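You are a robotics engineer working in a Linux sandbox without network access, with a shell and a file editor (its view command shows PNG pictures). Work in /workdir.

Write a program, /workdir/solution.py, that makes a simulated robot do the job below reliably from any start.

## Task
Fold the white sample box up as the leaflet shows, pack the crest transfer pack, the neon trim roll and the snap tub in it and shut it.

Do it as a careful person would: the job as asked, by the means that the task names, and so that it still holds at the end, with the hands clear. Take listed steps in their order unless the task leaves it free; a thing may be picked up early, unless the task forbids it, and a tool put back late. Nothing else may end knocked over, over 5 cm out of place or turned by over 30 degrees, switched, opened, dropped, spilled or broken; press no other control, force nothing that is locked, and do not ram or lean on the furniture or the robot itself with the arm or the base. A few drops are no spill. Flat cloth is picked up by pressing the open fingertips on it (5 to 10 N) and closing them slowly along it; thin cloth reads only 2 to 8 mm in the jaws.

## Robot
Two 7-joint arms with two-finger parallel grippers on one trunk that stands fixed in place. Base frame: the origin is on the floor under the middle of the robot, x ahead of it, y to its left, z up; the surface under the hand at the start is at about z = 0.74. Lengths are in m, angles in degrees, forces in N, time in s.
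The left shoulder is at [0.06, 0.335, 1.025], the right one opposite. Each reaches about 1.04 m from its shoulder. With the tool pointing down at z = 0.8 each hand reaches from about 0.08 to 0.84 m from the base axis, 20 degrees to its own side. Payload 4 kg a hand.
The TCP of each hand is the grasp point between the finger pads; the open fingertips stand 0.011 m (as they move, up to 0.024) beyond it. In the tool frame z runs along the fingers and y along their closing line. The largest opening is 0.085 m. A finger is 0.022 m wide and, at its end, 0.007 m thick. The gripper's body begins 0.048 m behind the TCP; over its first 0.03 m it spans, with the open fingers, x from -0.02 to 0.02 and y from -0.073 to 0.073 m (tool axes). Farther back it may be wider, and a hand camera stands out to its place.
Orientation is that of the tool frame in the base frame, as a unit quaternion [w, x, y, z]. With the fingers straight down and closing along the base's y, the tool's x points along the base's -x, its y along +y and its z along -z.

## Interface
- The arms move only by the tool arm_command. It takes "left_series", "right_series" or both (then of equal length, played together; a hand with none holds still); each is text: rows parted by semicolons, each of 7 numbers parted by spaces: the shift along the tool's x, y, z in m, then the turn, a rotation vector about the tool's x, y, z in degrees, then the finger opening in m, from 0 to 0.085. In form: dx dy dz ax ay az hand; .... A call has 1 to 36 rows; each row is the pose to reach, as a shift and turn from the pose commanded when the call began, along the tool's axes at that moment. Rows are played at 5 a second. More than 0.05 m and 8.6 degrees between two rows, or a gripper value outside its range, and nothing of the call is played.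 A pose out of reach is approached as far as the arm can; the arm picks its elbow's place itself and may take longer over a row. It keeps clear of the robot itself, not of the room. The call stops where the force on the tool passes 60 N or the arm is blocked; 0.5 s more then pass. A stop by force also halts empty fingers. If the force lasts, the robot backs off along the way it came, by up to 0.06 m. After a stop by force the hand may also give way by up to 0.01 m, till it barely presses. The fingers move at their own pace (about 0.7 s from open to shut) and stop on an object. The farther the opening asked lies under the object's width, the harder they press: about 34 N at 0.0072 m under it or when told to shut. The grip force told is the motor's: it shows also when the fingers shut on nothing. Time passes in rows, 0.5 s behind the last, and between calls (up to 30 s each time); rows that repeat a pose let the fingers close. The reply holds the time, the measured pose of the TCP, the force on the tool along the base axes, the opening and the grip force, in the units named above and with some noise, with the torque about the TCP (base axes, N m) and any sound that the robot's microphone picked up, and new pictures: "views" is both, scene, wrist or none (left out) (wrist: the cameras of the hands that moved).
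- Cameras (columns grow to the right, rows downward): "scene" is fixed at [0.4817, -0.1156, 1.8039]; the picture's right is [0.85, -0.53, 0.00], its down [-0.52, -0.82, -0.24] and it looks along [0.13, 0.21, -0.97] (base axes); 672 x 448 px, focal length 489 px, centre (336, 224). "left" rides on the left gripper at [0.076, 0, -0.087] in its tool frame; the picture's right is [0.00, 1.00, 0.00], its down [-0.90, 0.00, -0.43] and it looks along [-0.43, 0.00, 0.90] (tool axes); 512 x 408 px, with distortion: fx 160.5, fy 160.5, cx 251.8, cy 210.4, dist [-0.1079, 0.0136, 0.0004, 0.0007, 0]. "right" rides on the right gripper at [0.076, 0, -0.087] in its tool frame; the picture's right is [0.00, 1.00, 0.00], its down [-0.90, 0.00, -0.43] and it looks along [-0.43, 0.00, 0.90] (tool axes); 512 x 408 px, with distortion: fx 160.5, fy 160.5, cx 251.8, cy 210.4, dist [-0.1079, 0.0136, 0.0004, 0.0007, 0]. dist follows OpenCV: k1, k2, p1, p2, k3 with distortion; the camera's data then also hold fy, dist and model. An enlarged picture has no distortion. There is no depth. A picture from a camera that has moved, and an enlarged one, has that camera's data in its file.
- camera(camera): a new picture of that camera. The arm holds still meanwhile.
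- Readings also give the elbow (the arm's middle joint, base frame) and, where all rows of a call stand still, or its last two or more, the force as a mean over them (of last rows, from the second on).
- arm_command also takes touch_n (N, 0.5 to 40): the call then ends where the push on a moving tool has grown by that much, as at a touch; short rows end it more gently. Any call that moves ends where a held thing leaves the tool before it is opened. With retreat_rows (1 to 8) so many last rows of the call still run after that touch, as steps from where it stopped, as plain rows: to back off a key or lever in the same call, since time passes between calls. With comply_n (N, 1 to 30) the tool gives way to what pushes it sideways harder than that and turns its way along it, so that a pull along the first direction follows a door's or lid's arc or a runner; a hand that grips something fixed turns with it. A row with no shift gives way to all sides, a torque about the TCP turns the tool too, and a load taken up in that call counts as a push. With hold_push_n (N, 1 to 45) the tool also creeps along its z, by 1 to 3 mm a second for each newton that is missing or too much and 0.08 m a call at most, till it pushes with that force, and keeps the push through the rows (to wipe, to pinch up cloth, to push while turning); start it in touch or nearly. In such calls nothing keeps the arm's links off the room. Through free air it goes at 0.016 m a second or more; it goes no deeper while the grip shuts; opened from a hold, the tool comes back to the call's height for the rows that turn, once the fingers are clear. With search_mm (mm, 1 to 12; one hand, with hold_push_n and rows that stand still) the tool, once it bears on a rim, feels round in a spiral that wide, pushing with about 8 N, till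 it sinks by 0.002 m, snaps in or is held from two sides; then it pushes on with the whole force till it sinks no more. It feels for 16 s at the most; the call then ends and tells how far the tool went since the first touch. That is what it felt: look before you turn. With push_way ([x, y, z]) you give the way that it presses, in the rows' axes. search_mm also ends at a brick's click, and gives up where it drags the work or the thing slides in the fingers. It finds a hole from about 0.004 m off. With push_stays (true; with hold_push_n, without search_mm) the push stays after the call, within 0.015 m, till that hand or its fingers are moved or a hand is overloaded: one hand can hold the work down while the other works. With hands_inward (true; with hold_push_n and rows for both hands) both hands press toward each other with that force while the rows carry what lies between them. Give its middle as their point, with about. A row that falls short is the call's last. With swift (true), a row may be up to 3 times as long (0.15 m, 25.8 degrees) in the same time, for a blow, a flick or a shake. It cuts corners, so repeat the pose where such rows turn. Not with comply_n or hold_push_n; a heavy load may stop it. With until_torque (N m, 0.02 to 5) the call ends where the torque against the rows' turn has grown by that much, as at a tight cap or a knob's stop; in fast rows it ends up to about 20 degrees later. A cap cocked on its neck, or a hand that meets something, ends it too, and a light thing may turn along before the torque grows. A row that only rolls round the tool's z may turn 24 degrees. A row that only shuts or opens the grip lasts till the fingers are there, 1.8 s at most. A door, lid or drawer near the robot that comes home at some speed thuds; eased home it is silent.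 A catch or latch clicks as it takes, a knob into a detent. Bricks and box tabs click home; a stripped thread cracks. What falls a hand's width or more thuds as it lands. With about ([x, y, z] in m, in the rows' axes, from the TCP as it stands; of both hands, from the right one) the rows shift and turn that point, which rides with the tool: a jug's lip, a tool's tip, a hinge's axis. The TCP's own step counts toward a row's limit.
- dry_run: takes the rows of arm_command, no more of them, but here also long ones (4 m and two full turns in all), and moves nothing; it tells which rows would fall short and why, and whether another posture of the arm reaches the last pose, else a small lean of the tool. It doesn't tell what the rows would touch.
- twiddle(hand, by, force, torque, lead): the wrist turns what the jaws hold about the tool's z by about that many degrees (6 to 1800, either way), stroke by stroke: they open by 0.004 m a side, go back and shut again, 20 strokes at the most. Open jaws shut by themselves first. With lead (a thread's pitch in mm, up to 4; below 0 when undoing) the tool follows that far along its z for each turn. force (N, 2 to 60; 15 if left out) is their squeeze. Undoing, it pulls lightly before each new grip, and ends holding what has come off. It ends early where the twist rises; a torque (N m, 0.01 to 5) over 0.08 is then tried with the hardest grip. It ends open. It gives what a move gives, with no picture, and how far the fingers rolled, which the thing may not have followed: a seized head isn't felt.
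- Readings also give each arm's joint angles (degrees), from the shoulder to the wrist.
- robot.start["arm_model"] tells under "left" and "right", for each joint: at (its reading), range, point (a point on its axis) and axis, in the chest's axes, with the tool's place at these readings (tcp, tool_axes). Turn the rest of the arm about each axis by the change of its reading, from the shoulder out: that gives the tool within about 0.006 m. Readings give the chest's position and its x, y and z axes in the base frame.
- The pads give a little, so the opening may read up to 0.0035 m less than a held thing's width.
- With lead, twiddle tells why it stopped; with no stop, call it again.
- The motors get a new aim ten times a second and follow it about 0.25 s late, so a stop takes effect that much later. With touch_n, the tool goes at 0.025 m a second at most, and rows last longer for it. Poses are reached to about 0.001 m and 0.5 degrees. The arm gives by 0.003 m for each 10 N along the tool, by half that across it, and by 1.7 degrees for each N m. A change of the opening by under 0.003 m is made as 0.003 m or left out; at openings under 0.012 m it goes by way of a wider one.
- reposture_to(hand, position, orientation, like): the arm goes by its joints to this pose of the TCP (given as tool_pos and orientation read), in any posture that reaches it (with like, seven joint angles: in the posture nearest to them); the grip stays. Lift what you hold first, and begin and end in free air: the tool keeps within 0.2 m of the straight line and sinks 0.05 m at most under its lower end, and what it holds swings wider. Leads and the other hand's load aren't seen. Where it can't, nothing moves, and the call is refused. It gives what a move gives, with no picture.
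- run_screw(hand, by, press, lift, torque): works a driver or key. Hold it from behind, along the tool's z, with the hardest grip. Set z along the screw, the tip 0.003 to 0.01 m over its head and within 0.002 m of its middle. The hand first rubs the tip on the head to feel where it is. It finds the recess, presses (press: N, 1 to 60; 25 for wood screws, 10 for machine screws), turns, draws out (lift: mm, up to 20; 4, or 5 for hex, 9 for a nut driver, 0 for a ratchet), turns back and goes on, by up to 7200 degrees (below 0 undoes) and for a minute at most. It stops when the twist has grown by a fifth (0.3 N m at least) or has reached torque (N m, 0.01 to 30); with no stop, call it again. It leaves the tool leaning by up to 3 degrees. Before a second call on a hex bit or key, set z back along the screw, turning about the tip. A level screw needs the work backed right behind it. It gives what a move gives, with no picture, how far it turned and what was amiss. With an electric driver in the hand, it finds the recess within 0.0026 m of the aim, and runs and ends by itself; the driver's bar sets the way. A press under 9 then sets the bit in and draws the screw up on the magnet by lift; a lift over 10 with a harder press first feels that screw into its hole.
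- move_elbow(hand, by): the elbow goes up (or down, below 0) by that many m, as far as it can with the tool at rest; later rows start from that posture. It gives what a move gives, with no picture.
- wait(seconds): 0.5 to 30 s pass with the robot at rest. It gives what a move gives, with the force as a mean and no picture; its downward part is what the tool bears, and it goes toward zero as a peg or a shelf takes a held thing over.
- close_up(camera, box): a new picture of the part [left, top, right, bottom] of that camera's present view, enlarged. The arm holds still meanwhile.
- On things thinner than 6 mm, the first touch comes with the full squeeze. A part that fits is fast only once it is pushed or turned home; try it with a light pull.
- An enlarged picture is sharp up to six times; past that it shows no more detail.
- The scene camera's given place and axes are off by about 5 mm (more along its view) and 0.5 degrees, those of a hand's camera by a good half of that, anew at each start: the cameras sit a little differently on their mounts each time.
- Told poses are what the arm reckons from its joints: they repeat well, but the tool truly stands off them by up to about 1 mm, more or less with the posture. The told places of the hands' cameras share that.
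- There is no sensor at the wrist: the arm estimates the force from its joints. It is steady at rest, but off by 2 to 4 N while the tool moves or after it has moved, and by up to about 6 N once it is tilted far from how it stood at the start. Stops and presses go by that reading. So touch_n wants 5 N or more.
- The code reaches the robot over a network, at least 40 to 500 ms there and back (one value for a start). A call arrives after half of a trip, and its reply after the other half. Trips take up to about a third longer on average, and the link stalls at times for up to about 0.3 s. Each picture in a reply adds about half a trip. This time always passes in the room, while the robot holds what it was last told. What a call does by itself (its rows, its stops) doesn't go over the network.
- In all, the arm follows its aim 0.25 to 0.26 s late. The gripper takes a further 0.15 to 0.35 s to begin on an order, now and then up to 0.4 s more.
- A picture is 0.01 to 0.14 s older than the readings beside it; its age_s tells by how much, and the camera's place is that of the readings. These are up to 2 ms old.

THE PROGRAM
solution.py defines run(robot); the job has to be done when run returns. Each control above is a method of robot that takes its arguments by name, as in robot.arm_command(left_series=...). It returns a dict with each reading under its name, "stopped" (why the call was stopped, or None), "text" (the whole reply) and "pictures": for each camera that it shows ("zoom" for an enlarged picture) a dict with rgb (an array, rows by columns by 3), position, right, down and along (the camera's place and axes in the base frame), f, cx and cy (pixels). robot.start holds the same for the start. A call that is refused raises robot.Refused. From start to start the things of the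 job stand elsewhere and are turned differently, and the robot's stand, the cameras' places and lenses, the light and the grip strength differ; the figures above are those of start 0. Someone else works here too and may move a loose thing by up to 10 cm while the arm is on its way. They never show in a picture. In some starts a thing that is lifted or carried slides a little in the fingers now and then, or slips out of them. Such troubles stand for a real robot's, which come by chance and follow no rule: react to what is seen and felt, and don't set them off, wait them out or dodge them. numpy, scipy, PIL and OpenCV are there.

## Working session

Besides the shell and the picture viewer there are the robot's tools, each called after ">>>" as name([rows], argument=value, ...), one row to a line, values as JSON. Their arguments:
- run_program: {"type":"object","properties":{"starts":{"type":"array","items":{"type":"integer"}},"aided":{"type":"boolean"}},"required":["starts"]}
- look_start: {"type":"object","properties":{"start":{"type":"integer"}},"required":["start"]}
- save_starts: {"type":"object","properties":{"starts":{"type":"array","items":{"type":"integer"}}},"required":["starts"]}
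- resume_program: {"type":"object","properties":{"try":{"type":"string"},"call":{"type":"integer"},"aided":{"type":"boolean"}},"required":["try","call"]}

Start 0 reads:
time: 0.0
left_tool_pos: [0.5206, 0.1562, 0.9721]
left_orientation: [0.0, 0.0, 1.0, 0.0]
left_contact_force: [0.0, 0.0, 0.0]
left_ft_torque: [0.0, 0.0, 0.0]
left_gripper_width: 0.0852
left_grip_force: 0.0
left_joint angles: [-1.8, 33.3, -37.6, 82.0, 20.7, 71.7, 142.3]
left_elbow: [0.288, 0.3441, 1.3789]
right_tool_pos: [0.5016, -0.209, 1.0289]
right_orientation: [0.0, 0.0, 1.0, 0.0]
right_contact_force: [0.0, 0.0, 0.0]
right_ft_torque: [0.0, 0.0, 0.0]
right_gripper_width: 0.0852
right_grip_force: 0.1
right_joint angles: [-17.9, 31.0, -55.2, 81.6, 25.4, 80.4, 142.5]
right_elbow: [0.2591, -0.4029, 1.3881]
chest position: [-0.0, 0.0001, 1.0248]
chest axes: [[1.0, 0.0, 0.0], [0.0, 1.0, 0.0], [0.0, 0.0, 1.0]]
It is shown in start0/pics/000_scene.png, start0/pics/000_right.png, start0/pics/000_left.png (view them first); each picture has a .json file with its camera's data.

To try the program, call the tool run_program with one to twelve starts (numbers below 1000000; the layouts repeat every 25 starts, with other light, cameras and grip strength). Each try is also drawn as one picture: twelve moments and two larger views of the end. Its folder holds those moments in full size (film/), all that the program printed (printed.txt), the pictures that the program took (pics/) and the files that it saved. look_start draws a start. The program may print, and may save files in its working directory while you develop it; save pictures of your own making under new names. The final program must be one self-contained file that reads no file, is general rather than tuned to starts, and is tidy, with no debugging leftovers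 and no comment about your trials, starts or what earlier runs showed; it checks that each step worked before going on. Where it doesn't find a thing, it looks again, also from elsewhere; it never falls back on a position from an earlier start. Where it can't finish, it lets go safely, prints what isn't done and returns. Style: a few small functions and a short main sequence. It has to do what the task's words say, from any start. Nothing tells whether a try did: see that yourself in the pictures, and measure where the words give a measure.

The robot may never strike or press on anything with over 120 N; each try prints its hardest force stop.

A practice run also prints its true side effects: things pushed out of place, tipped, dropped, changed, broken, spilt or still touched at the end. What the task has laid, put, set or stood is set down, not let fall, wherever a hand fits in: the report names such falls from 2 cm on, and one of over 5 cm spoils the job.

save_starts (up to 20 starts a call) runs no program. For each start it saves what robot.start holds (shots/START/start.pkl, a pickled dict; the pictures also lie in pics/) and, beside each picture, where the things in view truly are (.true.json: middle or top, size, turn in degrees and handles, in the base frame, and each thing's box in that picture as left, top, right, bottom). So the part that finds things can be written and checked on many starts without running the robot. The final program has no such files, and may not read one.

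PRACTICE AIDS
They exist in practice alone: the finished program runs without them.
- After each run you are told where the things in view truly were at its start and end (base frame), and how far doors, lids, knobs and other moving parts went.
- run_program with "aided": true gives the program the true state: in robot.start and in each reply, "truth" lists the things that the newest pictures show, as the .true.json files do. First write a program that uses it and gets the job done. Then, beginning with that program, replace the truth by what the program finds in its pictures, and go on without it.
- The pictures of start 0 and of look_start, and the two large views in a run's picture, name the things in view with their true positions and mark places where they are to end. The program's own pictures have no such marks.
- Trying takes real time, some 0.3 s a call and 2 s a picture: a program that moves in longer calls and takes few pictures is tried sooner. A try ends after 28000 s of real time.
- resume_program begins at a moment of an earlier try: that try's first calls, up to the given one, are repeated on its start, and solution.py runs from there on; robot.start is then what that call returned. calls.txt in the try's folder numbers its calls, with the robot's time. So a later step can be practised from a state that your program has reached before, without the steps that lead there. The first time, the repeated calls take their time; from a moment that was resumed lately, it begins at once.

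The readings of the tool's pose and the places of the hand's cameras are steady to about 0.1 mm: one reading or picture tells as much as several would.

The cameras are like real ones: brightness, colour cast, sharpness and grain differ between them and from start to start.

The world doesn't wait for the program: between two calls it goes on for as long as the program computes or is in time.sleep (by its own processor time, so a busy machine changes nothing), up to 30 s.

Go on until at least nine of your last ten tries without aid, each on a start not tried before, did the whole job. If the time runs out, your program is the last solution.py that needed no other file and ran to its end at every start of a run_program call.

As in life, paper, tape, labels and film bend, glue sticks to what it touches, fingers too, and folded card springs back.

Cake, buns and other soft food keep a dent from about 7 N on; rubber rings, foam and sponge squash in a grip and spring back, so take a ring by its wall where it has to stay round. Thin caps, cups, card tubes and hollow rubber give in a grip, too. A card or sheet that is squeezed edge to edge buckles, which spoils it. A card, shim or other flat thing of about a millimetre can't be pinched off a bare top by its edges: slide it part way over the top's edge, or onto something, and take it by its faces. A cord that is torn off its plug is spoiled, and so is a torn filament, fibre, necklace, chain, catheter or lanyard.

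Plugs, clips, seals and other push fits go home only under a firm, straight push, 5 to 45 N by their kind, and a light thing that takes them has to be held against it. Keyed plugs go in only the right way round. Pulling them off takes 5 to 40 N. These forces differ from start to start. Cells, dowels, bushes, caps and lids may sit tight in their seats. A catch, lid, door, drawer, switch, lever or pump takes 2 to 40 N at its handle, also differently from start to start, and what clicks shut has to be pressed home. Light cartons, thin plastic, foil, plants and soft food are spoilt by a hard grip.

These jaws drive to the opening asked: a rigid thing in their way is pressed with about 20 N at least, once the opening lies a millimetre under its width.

```bash
cd /workdir; ls -laR . | head -60; cat start0/pics/*.json | head -150
```

```text
.:
total 16
drwxr-xr-x  4 agent agent 4096 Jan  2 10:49 .
drwxr-xr-x 22 root  root  4096 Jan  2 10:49 ..
drwxr-xr-x  2 agent agent 4096 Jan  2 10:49 pics
drwxr-xr-x  3 agent agent 4096 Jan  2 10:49 start0

./pics:
total 8
drwxr-xr-x 2 agent agent 4096 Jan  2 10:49 .
drwxr-xr-x 4 agent agent 4096 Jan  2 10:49 ..

./start0:
total 12
drwxr-xr-x 3 agent agent 4096 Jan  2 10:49 .
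drwxr-xr-x 4 agent agent 4096 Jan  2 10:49 ..
drwxr-xr-x 2 agent agent 4096 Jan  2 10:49 pics

./start0/pics:
total 1052
drwxr-xr-x 2 agent agent   4096 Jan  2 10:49 .
drwxr-xr-x 3 agent agent   4096 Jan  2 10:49 ..
-rw-r--r-- 1 agent agent    273 Jan  1  1970 000_left.json
-rw-r--r-- 1 agent agent 293764 Jan  1  1970 000_left.png
-rw-r--r-- 1 agent agent    274 Jan  1  1970 000_right.json
-rw-r--r-- 1 agent agent 341978 Jan  1  1970 000_right.png
-rw-r--r-- 1 agent agent    199 Jan  1  1970 000_scene.json
-rw-r--r-- 1 agent agent 417295 Jan  1  1970 000_scene.png
{"position": [0.4431, 0.157, 1.0582], "right": [0.0012, 1.0, 0.0005], "down": [0.9023, -0.0013, 0.4311], "along": [0.4311, -0.0001, -0.9023], "f": 160.5, "cx": 251.8, "cy": 210.4, "fy": 160.5, "dist": [-0.1079, 0.0136, 0.0004, 0.0007, 0], "model": "radial", "age_s": 0.031}{"position": [0.4264, -0.2094, 1.1168], "right": [0.0013, 1.0, 0.0005], "down": [0.9026, -0.0014, 0.4307], "along": [0.4307, -0.0002, -0.9026], "f": 160.5, "cx": 251.8, "cy": 210.4, "fy": 160.5, "dist": [-0.1079, 0.0136, 0.0004, 0.0007, 0], "model": "radial", "age_s": 0.04}{"position": [0.4817, -0.1156, 1.8039], "right": [0.8465, -0.5324, 0.0], "down": [-0.5162, -0.8208, -0.2447], "along": [0.1303, 0.2072, -0.9696], "f": 488.7, "cx": 336.0, "cy": 224.0, "age_s": 0.037}
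```

View /workdir/start0/pics/000_scene.png

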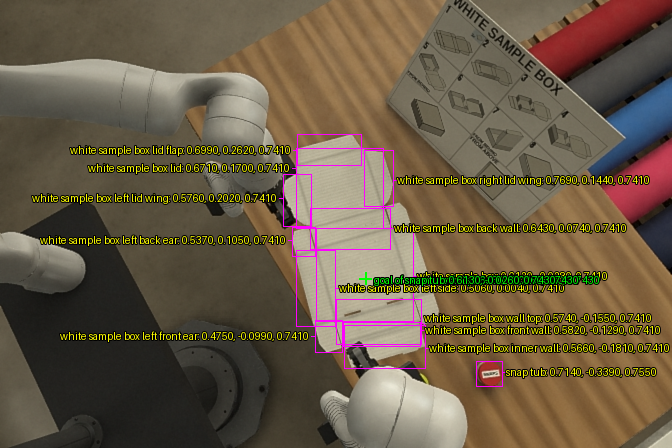

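View /workdir/start0/pics/000_right.png

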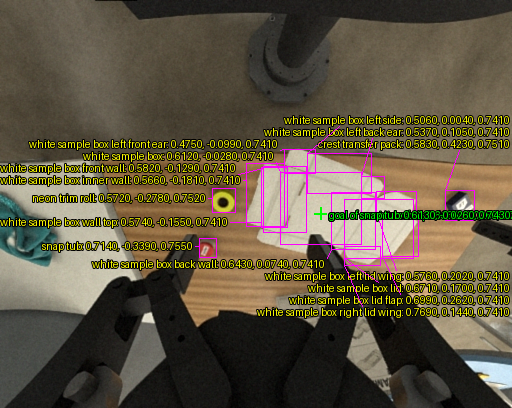

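View /workdir/start0/pics/000_left.png

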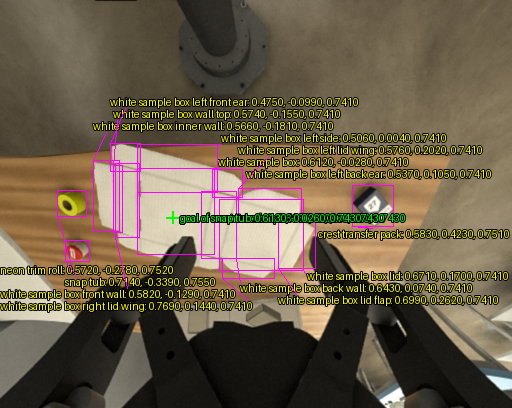

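>>> save_starts(starts=[0,1,2,3,4,5,6,7,8,9,10,11,12,13,14,15,16,17,18,19])

```text
shots/0: start.pkl, pics/000_scene.true.json, pics/000_right.true.json, pics/000_left.true.json
shots/1: start.pkl, pics/000_scene.true.json, pics/000_right.true.json, pics/000_left.true.json
shots/2: start.pkl, pics/000_scene.true.json, pics/000_right.true.json, pics/000_left.true.json
shots/3: start.pkl, pics/000_scene.true.json, pics/000_right.true.json, pics/000_left.true.json
shots/4: start.pkl, pics/000_scene.true.json, pics/000_right.true.json, pics/000_left.true.json
shots/5: start.pkl, pics/000_scene.true.json, pics/000_right.true.json, pics/000_left.true.json
shots/6: start.pkl, pics/000_scene.true.json, pics/000_right.true.json, pics/000_left.true.json
shots/7: start.pkl, pics/000_scene.true.json, pics/000_right.true.json, pics/000_left.true.json
shots/8: start.pkl, pics/000_scene.true.json, pics/000_right.true.json, pics/000_left.true.json
shots/9: start.pkl, pics/000_scene.true.json, pics/000_right.true.json, pics/000_left.true.json
shots/10: start.pkl, pics/000_scene.true.json, pics/000_right.true.json, pics/000_left.true.json
shots/11: start.pkl, pics/000_scene.true.json, pics/000_right.true.json, pics/000_left.true.json
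shots/12: start.pkl, pics/000_scene.true.json, pics/000_right.true.json, pics/000_left.true.json
shots/13: start.pkl, pics/000_scene.true.json, pics/000_right.true.json, pics/000_left.true.json
shots/14: start.pkl, pics/000_scene.true.json, pics/000_right.true.json, pics/000_left.true.json
shots/15: start.pkl, pics/000_scene.true.json, pics/000_right.true.json, pics/000_left.true.json
shots/16: start.pkl, pics/000_scene.true.json, pics/000_right.true.json, pics/000_left.true.json
shots/17: start.pkl, pics/000_scene.true.json, pics/000_right.true.json, pics/000_left.true.json
shots/18: start.pkl, pics/000_scene.true.json, pics/000_right.true.json, pics/000_left.true.json
shots/19: start.pkl, pics/000_scene.true.json, pics/000_right.true.json, pics/000_left.true.json
```

```bash
cd /workdir; nproc; free -g; python3 -c "import numpy, scipy, cv2, PIL; print(numpy.__version__, scipy.__version__, cv2.__version__, PIL.__version__)"; python3 --version; pip list 2>/dev/null | head -50
```

```text
2
               total        used        free      shared  buff/cache   available
Mem:               3           0           3           0           0           3
Swap:              0           0           0
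2.3.5 1.16.1 4.12.0 12.3.0
Python 3.13.15
```

```bash
cd /workdir; ls -R shots/0; cat shots/0/pics/000_scene.true.json; echo; python3 -c "
import pickle
d=pickle.load(open('shots/0/start.pkl','rb'))
for k,v in d.items():
    if k=='pictures':
        for c,p in v.items(): print(c,{a:(b if a!='rgb' else b.shape) for a,b in p.items()})
    else: print(k,':',v)
"
```

```text
shots/0:
pics
start.pkl

shots/0/pics:
000_left.json
000_left.png
000_left.true.json
000_right.json
000_right.png
000_right.true.json
000_scene.json
000_scene.png
000_scene.true.json
{"time_s": 0.0, "things": [{"name": "white sample box", "centre": [0.612, -0.028, 0.741], "size": [0.173, 0.163, 0.003], "yaw": -17.0, "tilt": 0, "foot_top_z": [0.74, 0.743], "box": [316, 228, 413, 321]}, {"name": "crest transfer pack", "centre": [0.583, 0.423, 0.751], "size": [0.052, 0.078, 0.022], "yaw": 141.0, "tilt": 0, "foot_top_z": [0.74, 0.762]}, {"name": "white sample box inside", "top": [0.613, -0.026, 0.743], "size": [0.146, 0.126], "yaw": -17.0}, {"name": "neon trim roll", "centre": [0.572, -0.278, 0.752], "size": [0.054, 0.054, 0.025], "yaw": 64.0, "tilt": 0, "foot_top_z": [0.74, 0.765]}, {"name": "snap tub", "centre": [0.714, -0.339, 0.755], "size": [0.048, 0.048, 0.03], "yaw": -26.0, "tilt": 0, "foot_top_z": [0.74, 0.77], "box": [476, 361, 502, 386]}, {"name": "white sample box left back ear", "centre": [0.537, 0.105, 0.741], "handles": [[0.552, 0.122, 0.741]], "moves": "turns", "axis": [0.96, -0.29, 0.0], "pivot": [0.528, 0.079, 0.741], "now": 0.0, "shut_open": [90.0, 0.0], "box": [292, 227, 315, 256]}, {"name": "white sample box left lid wing", "centre": [0.576, 0.202, 0.741], "handles": [[0.566, 0.216, 0.741]], "moves": "turns", "axis": [0.29, 0.96, 0.0], "pivot": [0.593, 0.193, 0.741], "now": 0.0, "shut_open":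 [90.0, 0.0], "box": [283, 174, 311, 226]}, {"name": "white sample box back wall", "centre": [0.643, 0.074, 0.741], "moves": "turns", "axis": [0.96, -0.29, 0.0], "pivot": [0.636, 0.05, 0.741], "now": -0.0, "shut_open": [90.0, 0.0], "box": [310, 208, 390, 249]}, {"name": "white sample box lid", "centre": [0.671, 0.17, 0.741], "moves": "turns", "axis": [0.96, -0.29, 0.0], "pivot": [0.649, 0.096, 0.741], "now": 0.0, "shut_open": [90.0, 0.0], "box": [296, 148, 383, 228]}, {"name": "white sample box left side", "centre": [0.506, 0.004, 0.741], "moves": "turns", "axis": [0.29, 0.96, 0.0], "pivot": [0.529, -0.003, 0.741], "now": 0.0, "shut_open": [90.0, 0.0], "box": [296, 250, 335, 326]}, {"name": "white sample box inner wall", "centre": [0.566, -0.181, 0.741], "handles": [[0.562, -0.196, 0.741]], "moves": "turns", "axis": [-0.96, 0.29, 0.0], "pivot": [0.573, -0.158, 0.741], "now": 0.0, "shut_open": [90.0, 0.0], "box": [344, 325, 425, 368]}, {"name": "white sample box wall top", "centre": [0.574, -0.155, 0.741], "moves": "turns", "axis": [-0.96, 0.29, 0.0], "pivot": [0.575, -0.152, 0.741], "now": -0.0, "shut_open": [90.0, 0.0], "box": [343, 322, 420, 346]}, {"name": "white sample box front wall", "centre": [0.582, -0.129, 0.741], "moves": "turns", "axis": [-0.96, 0.29, 0.0], "pivot": [0.589, -0.106, 0.741], "now": -0.0, "shut_open": [90.0, 0.0], "box": [336, 299, 421, 344]}, {"name": "white sample box left front ear", "centre": [0.475, -0.099, 0.741], "handles": [[0.478, -0.123, 0.741]], "moves": "turns", "axis": [-0.96, 0.29, 0.0], "pivot": [0.483, -0.071, 0.741], "now": -0.0, "shut_open": [90.0, 0.0], "box": [315, 320, 342, 352]}, {"name": "white sample box lid flap", "centre": [0.699, 0.262, 0.741], "handles": [[0.703, 0.274, 0.741]], "moves": "turns", "axis": [0.96, -0.29,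 0.0], "pivot": [0.693, 0.243, 0.741], "now": 0.0, "shut_open": [90.0, 0.0], "box": [297, 134, 361, 165]}, {"name": "white sample box right lid wing", "centre": [0.769, 0.144, 0.741], "handles": [[0.785, 0.15, 0.741]], "moves": "turns", "axis": [-0.29, -0.96, 0.0], "pivot": [0.75, 0.146, 0.741], "now": 0.0, "shut_open": [90.0, 0.0], "box": [364, 150, 393, 206]}]}
stopped : None
text : time: 0.0
left_tool_pos: [0.5206, 0.1562, 0.9721]
left_orientation: [0.0, 0.0, 1.0, 0.0]
left_contact_force: [0.0, 0.0, 0.0]
left_ft_torque: [0.0, 0.0, 0.0]
left_gripper_width: 0.0852
left_grip_force: 0.0
left_joint angles: [-1.8, 33.3, -37.6, 82.0, 20.7, 71.7, 142.3]
left_elbow: [0.288, 0.3441, 1.3789]
right_tool_pos: [0.5016, -0.209, 1.0289]
right_orientation: [0.0, 0.0, 1.0, 0.0]
right_contact_force: [0.0, 0.0, 0.0]
right_ft_torque: [0.0, 0.0, 0.0]
right_gripper_width: 0.0852
right_grip_force: 0.1
right_joint angles: [-17.9, 31.0, -55.2, 81.6, 25.4, 80.4, 142.5]
right_elbow: [0.2591, -0.4029, 1.3881]
chest position: [-0.0, 0.0001, 1.0248]
chest axes: [[1.0, 0.0, 0.0], [0.0, 1.0, 0.0], [0.0, 0.0, 1.0]]
time : 0.0
left_tool_pos : [0.5206, 0.1562, 0.9721]
left_orientation : [0.0, 0.0, 1.0, 0.0]
left_contact_force : [0.0, 0.0, 0.0]
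left_ft_torque : [0.0, 0.0, 0.0]
left_gripper_width : 0.0852
left_grip_force : 0.0
left_joint angles : [-1.8, 33.3, -37.6, 82.0, 20.7, 71.7, 142.3]
left_elbow : [0.288, 0.3441, 1.3789]
right_tool_pos : [0.5016, -0.209, 1.0289]
right_orientation : [0.0, 0.0, 1.0, 0.0]
right_contact_force : [0.0, 0.0, 0.0]
right_ft_torque : [0.0, 0.0, 0.0]
right_gripper_width : 0.0852
right_grip_force : 0.1
right_joint angles : [-17.9, 31.0, -55.2, 81.6, 25.4, 80.4, 142.5]
right_elbow : [0.2591, -0.4029, 1.3881]
chest position : [-0.0, 0.0001, 1.0248]
chest axes : [[1.0, 0.0, 0.0], [0.0, 1.0, 0.0], [0.0, 0.0, 1.0]]
scene {'position': array([ 0.4817, -0.1156,  1.8039]), 'right': array([ 0.8465, -0.5324,  0.    ]), 'down': array([-0.5162, -0.8208, -0.2447]), 'along': array([ 0.1303,  0.2072, -0.9696]), 'f': 488.7, 'cx': 336.0, 'cy': 224.0, 'age_s': 0.037, 'rgb': (448, 672, 3)}
right {'position': array([ 0.4264, -0.2094,  1.1168]), 'right': array([1.3e-03, 1.0e+00, 5.0e-04]), 'down': array([ 0.9026, -0.0014,  0.4307]), 'along': array([ 4.307e-01, -2.000e-04, -9.026e-01]), 'f': 160.5, 'cx': 251.8, 'cy': 210.4, 'fy': 160.5, 'dist': array([-0.1079,  0.0136,  0.0004,  0.0007,  0.    ]), 'model': 'radial', 'age_s': 0.04, 'rgb': (408, 512, 3)}
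left {'position': array([0.4431, 0.157 , 1.0582]), 'right': array([1.2e-03, 1.0e+00, 5.0e-04]), 'down': array([ 0.9023, -0.0013,  0.4311]), 'along': array([ 4.311e-01, -1.000e-04, -9.023e-01]), 'f': 160.5, 'cx': 251.8, 'cy': 210.4, 'fy': 160.5, 'dist': array([-0.1079,  0.0136,  0.0004,  0.0007,  0.    ]), 'model': 'radial', 'age_s': 0.031, 'rgb': (408, 512, 3)}
arm_model : {'left': {'at': [-1.82, 33.32, -37.57, 81.96, 20.68, 71.66, 142.31], 'range': [[-175.0, 175.0], [-126.0, 126.0], [-175.0, 175.0], [2.0, 145.0], [-175.0, 175.0], [-117.0, 117.0], [-175.0, 175.0]], 'point': [[0.06, 0.33, -0.1284], [0.0598, 0.3354, 0.0], [0.1751, 0.3454, 0.1758], [0.2876, 0.3439, 0.3537], [0.4411, 0.2179, 0.2903], [0.5206, 0.1563, 0.257], [0.5206, 0.1561, 0.0896]], 'axis': [[0.0, 0.0, -1.0], [-0.0318, 0.9995, 0.0], [0.5491, 0.0175, 0.8356], [0.4841, 0.8084, -0.335], [0.7514, -0.5802, -0.3143], [0.6113, 0.7914, 0.0003], [0.0005, 0.0, -1.0]], 'slides': [False, False, False, False, False, False, False], 'tcp': [0.5206, 0.1561, -0.0525], 'tool_axes': [[-1.0, -0.0002, -0.0005], [-0.0002, 1.0, 0.0], [0.0005, 0.0, -1.0]]}, 'right': {'at': [-17.9, 30.97, -55.16, 81.64, 25.36, 80.43, 142.45], 'range': [[-175.0, 175.0], [-126.0, 126.0], [-175.0, 175.0], [2.0, 145.0], [-175.0, 175.0], [-117.0, 117.0], [-175.0, 175.0]], 'point': [[0.06, -0.33, -0.1284], [0.0583, -0.3351, 0.0], [0.1594, -0.3744, 0.1804], [0.2593, -0.4029, 0.3635], [0.4191, -0.2728, 0.3315], [0.5018, -0.209, 0.3139], [0.5017, -0.2089, 0.1464]], 'axis': [[0.0, 0.0, 1.0], [0.3073, 0.9516, 0.0], [-0.4897, 0.1581, -0.8575], [-0.4941, 0.7599, 0.4223], [-0.7819, -0.6008, 0.1663], [-0.6093, 0.793, -0.0001], [-0.0001, 0.0001, 1.0]], 'slides': [False, False, False, False, False, False, False], 'tcp': [0.5017, -0.2089, 0.0044], 'tool_axes': [[-1.0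, 0.0002, -0.0001], [0.0002, 1.0, -0.0001], [0.0001, -0.0001, -1.0]]}}
```

View /workdir/shots/0/pics/000_scene.png

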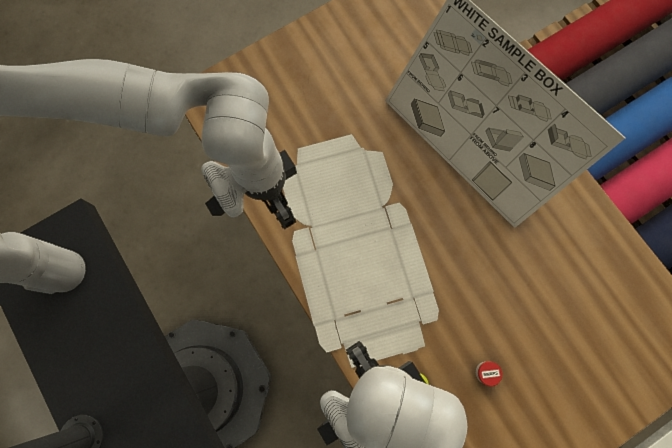

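```bash
cd /workdir; mkdir -p view; cat > montage.py <<'E'
import sys, cv2, numpy as np
def montage(files, out, cols=3, scale=1.0, labels=None):
    ims=[cv2.imread(f) if isinstance(f,str) else f for f in files]
    h=max(i.shape[0] for i in ims); w=max(i.shape[1] for i in ims)
    rows=(len(ims)+cols-1)//cols
    M=np.zeros((rows*h,cols*w,3),np.uint8)
    for k,i in enumerate(ims):
        i=i.copy()
        lab=labels[k] if labels else (files[k] if isinstance(files[k],str) else str(k))
        cv2.putText(i,lab[-34:],(4,16),0,0.55,(0,255,255),1)
        M[(k//cols)*h:(k//cols)*h+i.shape[0],(k%cols)*w:(k%cols)*w+i.shape[1]]=i
    if scale!=1: M=cv2.resize(M,None,fx=scale,fy=scale,interpolation=cv2.INTER_AREA if scale<1 else cv2.INTER_CUBIC)
    cv2.imwrite(out,M)
if __name__=='__main__':
    montage(sys.argv[4:],sys.argv[1],int(sys.argv[2]),float(sys.argv[3]))
E
python3 montage.py view/m0.png 3 0.9 shots/{1,2,3,4,5,6,7,8,9}/pics/000_scene.png
python3 montage.py view/m1.png 3 0.9 shots/{10,11,12,13,14,15,16,17,18}/pics/000_scene.png
cat > solution.py <<'E'
import numpy as np
def run(robot):
    print([m for m in dir(robot) if not m.startswith('_')])
    r=robot.close_up(camera="scene", box=[385,0,630,230])
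    print(r['text'])
    print({k:v for k,v in r['pictures']['zoom'].items() if k!='rgb'}, r['pictures']['zoom']['rgb'].shape)
    robot.close_up(camera="scene", box=[400,10,530,140])
    robot.close_up(camera="scene", box=[480,60,620,180])
    robot.close_up(camera="scene", box=[440,110,570,225])
    robot.close_up(camera="scene", box=[280,200,450,370])
    robot.close_up(camera="scene", box=[270,120,420,250])
E
```

```text
(no output)
```

>>> run_program(starts=[0], aided=true)

```text
start 0: the program ran to its end; ended at 4 s after 6 calls; force stops 0; side effects: none; picture: runs/002_start0/film.png
truly, at the start (base frame, m): white sample box middle [0.612, -0.028, 0.741], turned -17.0 degrees; crest transfer pack middle [0.583, 0.423, 0.751], turned 141.0 degrees; white sample box inside top [0.613, -0.026, 0.743], turned -17.0 degrees; neon trim roll middle [0.572, -0.278, 0.752], turned 64.0 degrees; snap tub middle [0.714, -0.339, 0.755], turned -26.0 degrees; white sample box left back ear middle [0.537, 0.105, 0.741], turned to 0.0 degrees (shut 90.0, open 0.0); white sample box left lid wing middle [0.576, 0.202, 0.741], turned to 0.0 degrees (shut 90.0, open 0.0); white sample box back wall middle [0.643, 0.074, 0.741], turned to -0.0 degrees (shut 90.0, open 0.0); white sample box lid middle [0.671, 0.17, 0.741], turned to 0.0 degrees (shut 90.0, open 0.0); white sample box left side middle [0.506, 0.004, 0.741], turned to 0.0 degrees (shut 90.0, open 0.0); white sample box inner wall middle [0.566, -0.181, 0.741], turned to 0.0 degrees (shut 90.0, open 0.0); white sample box wall top middle [0.574, -0.155, 0.741], turned to -0.0 degrees (shut 90.0, open 0.0); white sample box front wall middle [0.582, -0.129, 0.741], turned to -0.0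 degrees (shut 90.0, open 0.0); white sample box left front ear middle [0.475, -0.099, 0.741], turned to -0.0 degrees (shut 90.0, open 0.0); white sample box lid flap middle [0.699, 0.262, 0.741], turned to 0.0 degrees (shut 90.0, open 0.0); white sample box right lid wing middle [0.769, 0.144, 0.741], turned to 0.0 degrees (shut 90.0, open 0.0)
truly, at the end (base frame, m): white sample box middle [0.612, -0.028, 0.741], turned -17.0 degrees; crest transfer pack middle [0.583, 0.423, 0.751], turned 141.0 degrees; white sample box inside top [0.613, -0.026, 0.743], turned -17.0 degrees; neon trim roll middle [0.572, -0.278, 0.752], turned 64.0 degrees; snap tub middle [0.714, -0.339, 0.755], turned -26.0 degrees; white sample box left back ear middle [0.537, 0.105, 0.741], turned to 0.0 degrees (shut 90.0, open 0.0); white sample box left lid wing middle [0.576, 0.202, 0.741], turned to 0.0 degrees (shut 90.0, open 0.0); white sample box back wall middle [0.643, 0.074, 0.741], turned to -0.0 degrees (shut 90.0, open 0.0); white sample box lid middle [0.671, 0.17, 0.741], turned to 0.0 degrees (shut 90.0, open 0.0); white sample box left side middle [0.506, 0.004, 0.741], turned to 0.0 degrees (shut 90.0, open 0.0); white sample box inner wall middle [0.566, -0.181, 0.741], turned to 0.0 degrees (shut 90.0, open 0.0); white sample box wall top middle [0.574, -0.155, 0.741], turned to -0.0 degrees (shut 90.0, open 0.0); white sample box front wall middle [0.582, -0.129, 0.741], turned to -0.0 degrees (shut 90.0, open 0.0); white sample box left front ear middle [0.475, -0.099, 0.741], turned to -0.0 degrees (shut 90.0, open 0.0); white sample box lid flap middle [0.699, 0.262, 0.741], turned to 0.0 degrees (shut 90.0, open 0.0); white sample box right lid wing middle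 [0.769, 0.144, 0.741], turned to 0.0 degrees (shut 90.0, open 0.0)
truly, parts that move: white sample box left back ear turns from 90 (shut) to 0 (open) degrees: 0 at the start, 0 to 0 on the way, 0 at the end; white sample box left lid wing turns from 90 (shut) to 0 (open) degrees: 0 at the start, 0 to 0 on the way, 0 at the end; white sample box back wall turns from 90 (shut) to 0 (open) degrees: -0 at the start, -0 to -0 on the way, -0 at the end; white sample box lid turns from 90 (shut) to 0 (open) degrees: 0 at the start, 0 to 0 on the way, 0 at the end; white sample box left side turns from 90 (shut) to 0 (open) degrees: 0 at the start, 0 to 0 on the way, 0 at the end; white sample box inner wall turns from 90 (shut) to 0 (open) degrees: 0 at the start, 0 to 0 on the way, 0 at the end; white sample box wall top turns from 90 (shut) to 0 (open) degrees: -0 at the start, -0 to -0 on the way, -0 at the end; white sample box front wall turns from 90 (shut) to 0 (open) degrees: -0 at the start, -0 to -0 on the way, -0 at the end
['Refused', 'start']
1.95 times; it has an f, cx and cy of its own
{'position': array([ 0.4817, -0.1156,  1.8039]), 'right': array([ 0.8465, -0.5324,  0.    ]), 'down': array([-0.5162, -0.8208, -0.2447]), 'along': array([ 0.1303,  0.2072, -0.9696]), 'f': 951.8, 'cx': 17.5, 'cy': 436.3, 'age_s': 0.016} (448, 672, 3)
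```

View /workdir/view/m0.png

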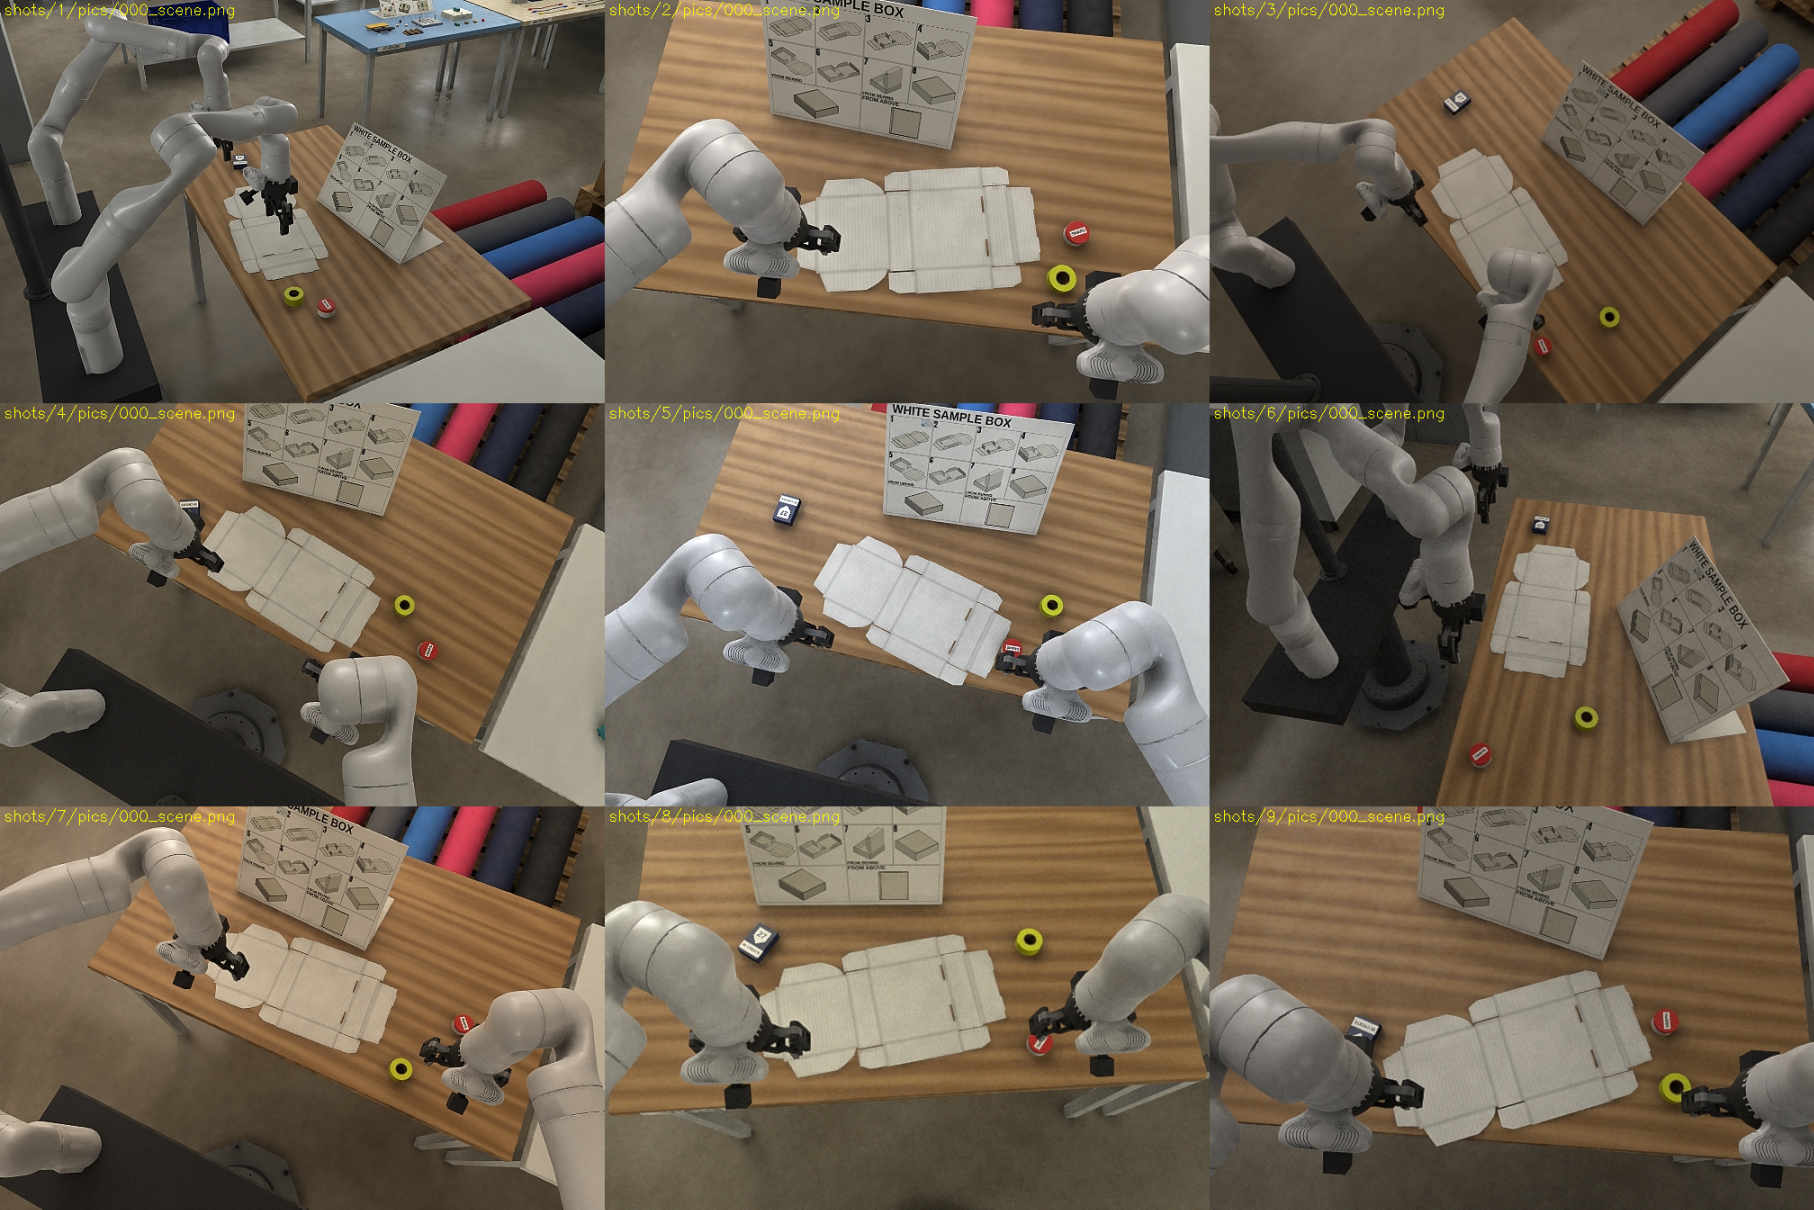

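View /workdir/view/m1.png

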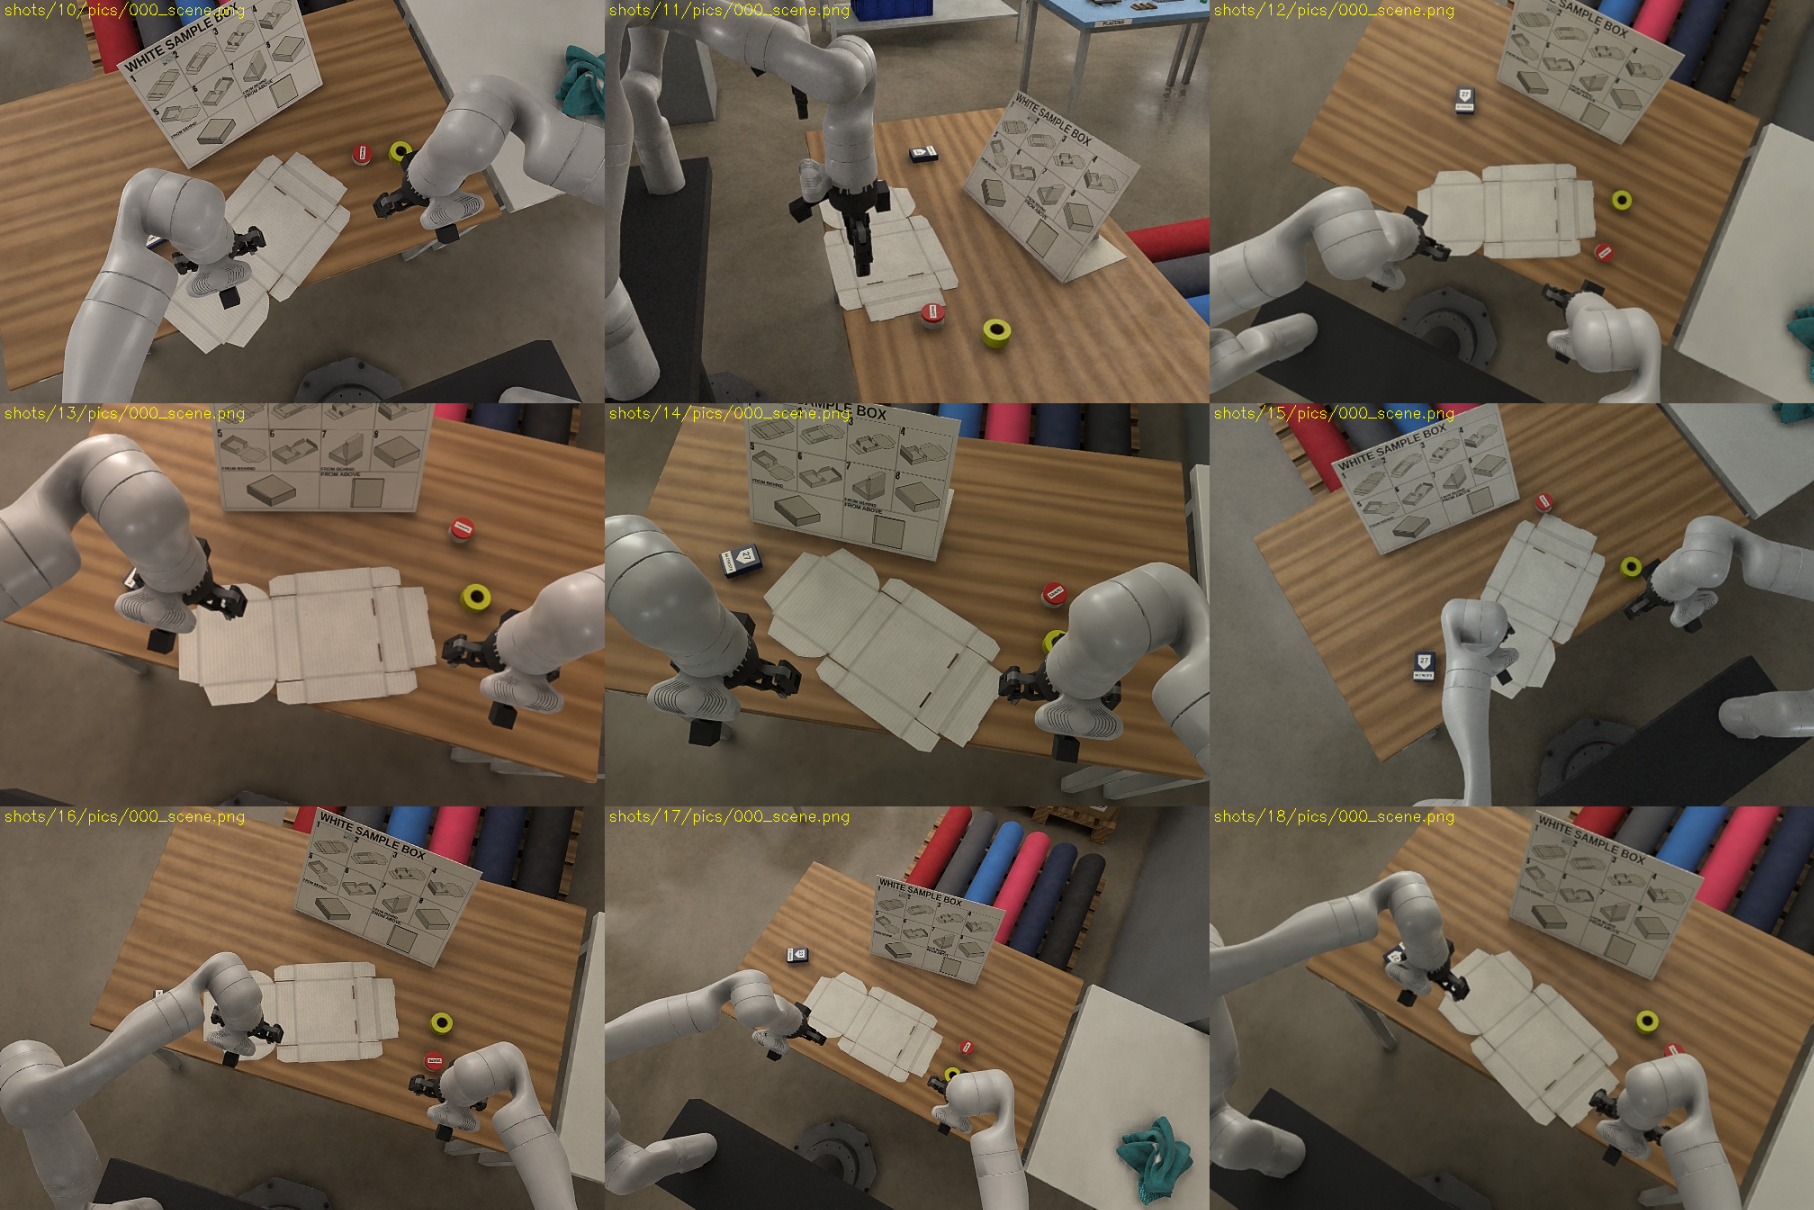

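```bash
cd /workdir; ls -R runs | head -50; python3 - <<'E'
import json,glob
for s in range(20):
    T={}
    for f in glob.glob(f'shots/{s}/pics/*.true.json'):
        for t in json.load(open(f))['things']: T[t['name']]=t
    b=T['white sample box']
    print(s,b['centre'],b['size'],b['yaw'],'|',*[(n.split()[-1],T[n]['centre'][:2],T[n]['yaw']) if n in T else None for n in ('crest transfer pack','neon trim roll','snap tub')], [n for n in T if not n.startswith('white') and n not in ('crest transfer pack','neon trim roll','snap tub')])
E
```

```text
runs:
002_start0

runs/002_start0:
calls.txt
film
film.png
pics
printed.txt
solution.py

runs/002_start0/film:
00_0s.png
01_0s.png
02_0s.png
03_0s.png
04_0s.png
05_0s.png
06_4s.png
07_4s.png
08_4s.png
09_4s.png
10_4s.png
11_4s.png

runs/002_start0/pics:
000_left.json
000_left.png
000_right.json
000_right.png
000_scene.json
000_scene.png
001_zoom.json
001_zoom.png
002_zoom.json
002_zoom.png
003_zoom.json
003_zoom.png
004_zoom.json
004_zoom.png
005_zoom.json
005_zoom.png
006_zoom.json
006_zoom.png
0 [0.612, -0.028, 0.741] [0.173, 0.163, 0.003] -17.0 | ('pack', [0.583, 0.423], 141.0) ('roll', [0.572, -0.278], 64.0) ('tub', [0.714, -0.339], -26.0) []
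1 [0.644, -0.083, 0.741] [0.173, 0.163, 0.003] -9.0 | ('pack', [0.708, 0.399], -19.0) ('roll', [0.573, -0.354], 98.0) ('tub', [0.631, -0.435], 90.0) []
2 [0.657, -0.123, 0.741] [0.173, 0.163, 0.003] 9.0 | ('pack', [0.693, 0.358], 170.0) ('roll', [0.57, -0.357], 67.0) ('tub', [0.668, -0.386], -66.0) []
3 [0.624, -0.032, 0.741] [0.173, 0.163, 0.003] -10.0 | ('pack', [0.802, 0.441], -87.0) ('roll', [0.698, -0.383], -7.0) ('tub', [0.505, -0.323], -106.0) []
4 [0.623, -0.027, 0.741] [0.173, 0.163, 0.003] -3.0 | ('pack', [0.646, 0.374], 122.0) ('roll', [0.701, -0.276], -178.0) ('tub', [0.622, -0.385], 4.0) []
5 [0.605, -0.087, 0.741] [0.173, 0.163, 0.003] -14.0 | ('pack', [0.805, 0.371], 87.0) ('roll', [0.701, -0.373], -72.0) ('tub', [0.568, -0.292], 94.0) []
6 [0.635, -0.086, 0.741] [0.173, 0.163, 0.003] -1.0 | ('pack', [0.581, 0.333], 176.0) ('roll', [0.771, -0.38], 104.0) ('tub', [0.538, -0.507], 47.0) []
7 [0.663, -0.025, 0.741] [0.173, 0.163, 0.003] 3.0 | ('pack', [0.701, 0.414], 136.0) ('roll', [0.551, -0.286], 45.0) ('tub', [0.726, -0.388], -143.0) []
8 [0.666, 0.034, 0.741] [0.173, 0.163, 0.003] 8.0 | ('pack', [0.814, 0.363], -126.0) ('roll', [0.779, -0.227], 66.0) ('tub', [0.548, -0.215], 140.0) []
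9 [0.649, 0.011, 0.741] [0.173, 0.163, 0.003] 20.0 | ('pack', [0.638, 0.383], 71.0) ('roll', [0.581, -0.228], 89.0) ('tub', [0.71, -0.21], 3.0) []
10 [0.619, 0.033, 0.741] [0.173, 0.163, 0.003] 32.0 | ('pack', [0.704, 0.32], -79.0) ('roll', [0.689, -0.322], 8.0) ('tub', [0.715, -0.228], 155.0) []
11 [0.589, -0.119, 0.741] [0.173, 0.163, 0.003] 2.0 | ('pack', [0.791, 0.294], 89.0) ('roll', [0.747, -0.404], -88.0) ('tub', [0.637, -0.332], -104.0) []
12 [0.636, -0.099, 0.741] [0.173, 0.163, 0.003] 27.0 | ('pack', [0.848, 0.213], -66.0) ('roll', [0.772, -0.321], 28.0) ('tub', [0.617, -0.335], 152.0) []
13 [0.614, -0.073, 0.741] [0.173, 0.163, 0.003] 20.0 | ('pack', [0.612, 0.337], 166.0) ('roll', [0.753, -0.322], 47.0) ('tub', [0.895, -0.268], -104.0) []
14 [0.606, -0.034, 0.741] [0.173, 0.163, 0.003] -27.0 | ('pack', [0.766, 0.347], -150.0) ('roll', [0.674, -0.323], 136.0) ('tub', [0.779, -0.311], -48.0) []
15 [0.634, -0.111, 0.741] [0.173, 0.163, 0.003] 31.0 | ('pack', [0.607, 0.28], -124.0) ('roll', [0.532, -0.331], 18.0) ('tub', [0.818, -0.237], 179.0) []
16 [0.677, 0.063, 0.741] [0.173, 0.163, 0.003] 20.0 | ('pack', [0.581, 0.467], -159.0) ('roll', [0.728, -0.232], -121.0) ('tub', [0.625, -0.235], 105.0) []
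17 [0.664, -0.024, 0.741] [0.173, 0.163, 0.003] -2.0 | ('pack', [0.772, 0.417], -149.0) ('roll', [0.628, -0.294], -126.0) ('tub', [0.737, -0.297], -7.0) []
18 [0.585, -0.057, 0.741] [0.173, 0.163, 0.003] -16.0 | ('pack', [0.613, 0.393], 71.0) ('roll', [0.778, -0.242], 158.0) ('tub', [0.736, -0.333], 55.0) []
19 [0.659, 0.009, 0.741] [0.173, 0.163, 0.003] 152.0 | ('pack', [0.546, 0.398], 75.0) ('roll', [0.514, -0.371], 144.0) ('tub', [0.637, -0.307], -153.0) []
```

```bash
cd /workdir; python3 montage.py view/m0.png 2 1 runs/002_start0/pics/00{2,3,5,6}_zoom.png; cat shots/19/pics/000_scene.true.json | head -c 1500
```

```text
{"time_s": 0.0, "things": [{"name": "white sample box", "centre": [0.659, 0.009, 0.741], "size": [0.173, 0.163, 0.003], "yaw": 152.0, "tilt": 0, "foot_top_z": [0.74, 0.743], "box": [327, 120, 421, 210]}, {"name": "crest transfer pack", "centre": [0.546, 0.398, 0.751], "size": [0.052, 0.078, 0.022], "yaw": 75.0, "tilt": 0, "foot_top_z": [0.74, 0.762], "box": [196, 135, 227, 173]}, {"name": "white sample box inside", "top": [0.658, 0.008, 0.743], "size": [0.146, 0.126], "yaw": 152.0}, {"name": "neon trim roll", "centre": [0.514, -0.371, 0.752], "size": [0.054, 0.054, 0.025], "yaw": 144.0, "tilt": 0, "foot_top_z": [0.74, 0.765], "box": [491, 256, 517, 279]}, {"name": "snap tub", "centre": [0.637, -0.307, 0.755], "size": [0.048, 0.048, 0.03], "yaw": -153.0, "tilt": 0, "foot_top_z": [0.74, 0.77], "box": [483, 201, 506, 222]}, {"name": "white sample box right front ear", "centre": [0.612, 0.156, 0.741], "handles": [[0.626, 0.174, 0.741]], "moves": "turns", "axis": [0.88, -0.47, 0.0], "pivot": [0.597, 0.13, 0.741], "now": -0.0, "shut_open": [90.0, 0.0], "box": [303, 148, 327, 176]}, {"name": "white sample box right side", "centre": [0.561, 0.061, 0.741],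 "moves": "turns", "axis": [0.47, 0.88, 0.0], "pivot": [0.583, 0.05, 0.741], "now": 0.0, "shut_open": [90.0, 0.0], "box": [314, 164, 370, 222]}, {"name": "white sample box lid flap", "centre": [0.517, -0.258, 0.741], "handles": [[0.511, -0.269, 0.741]], "moves": "turns", "axis": [-0.88, 0.47, 0.0], "pivot": [0.526, -0.24, 0.741], "no
```

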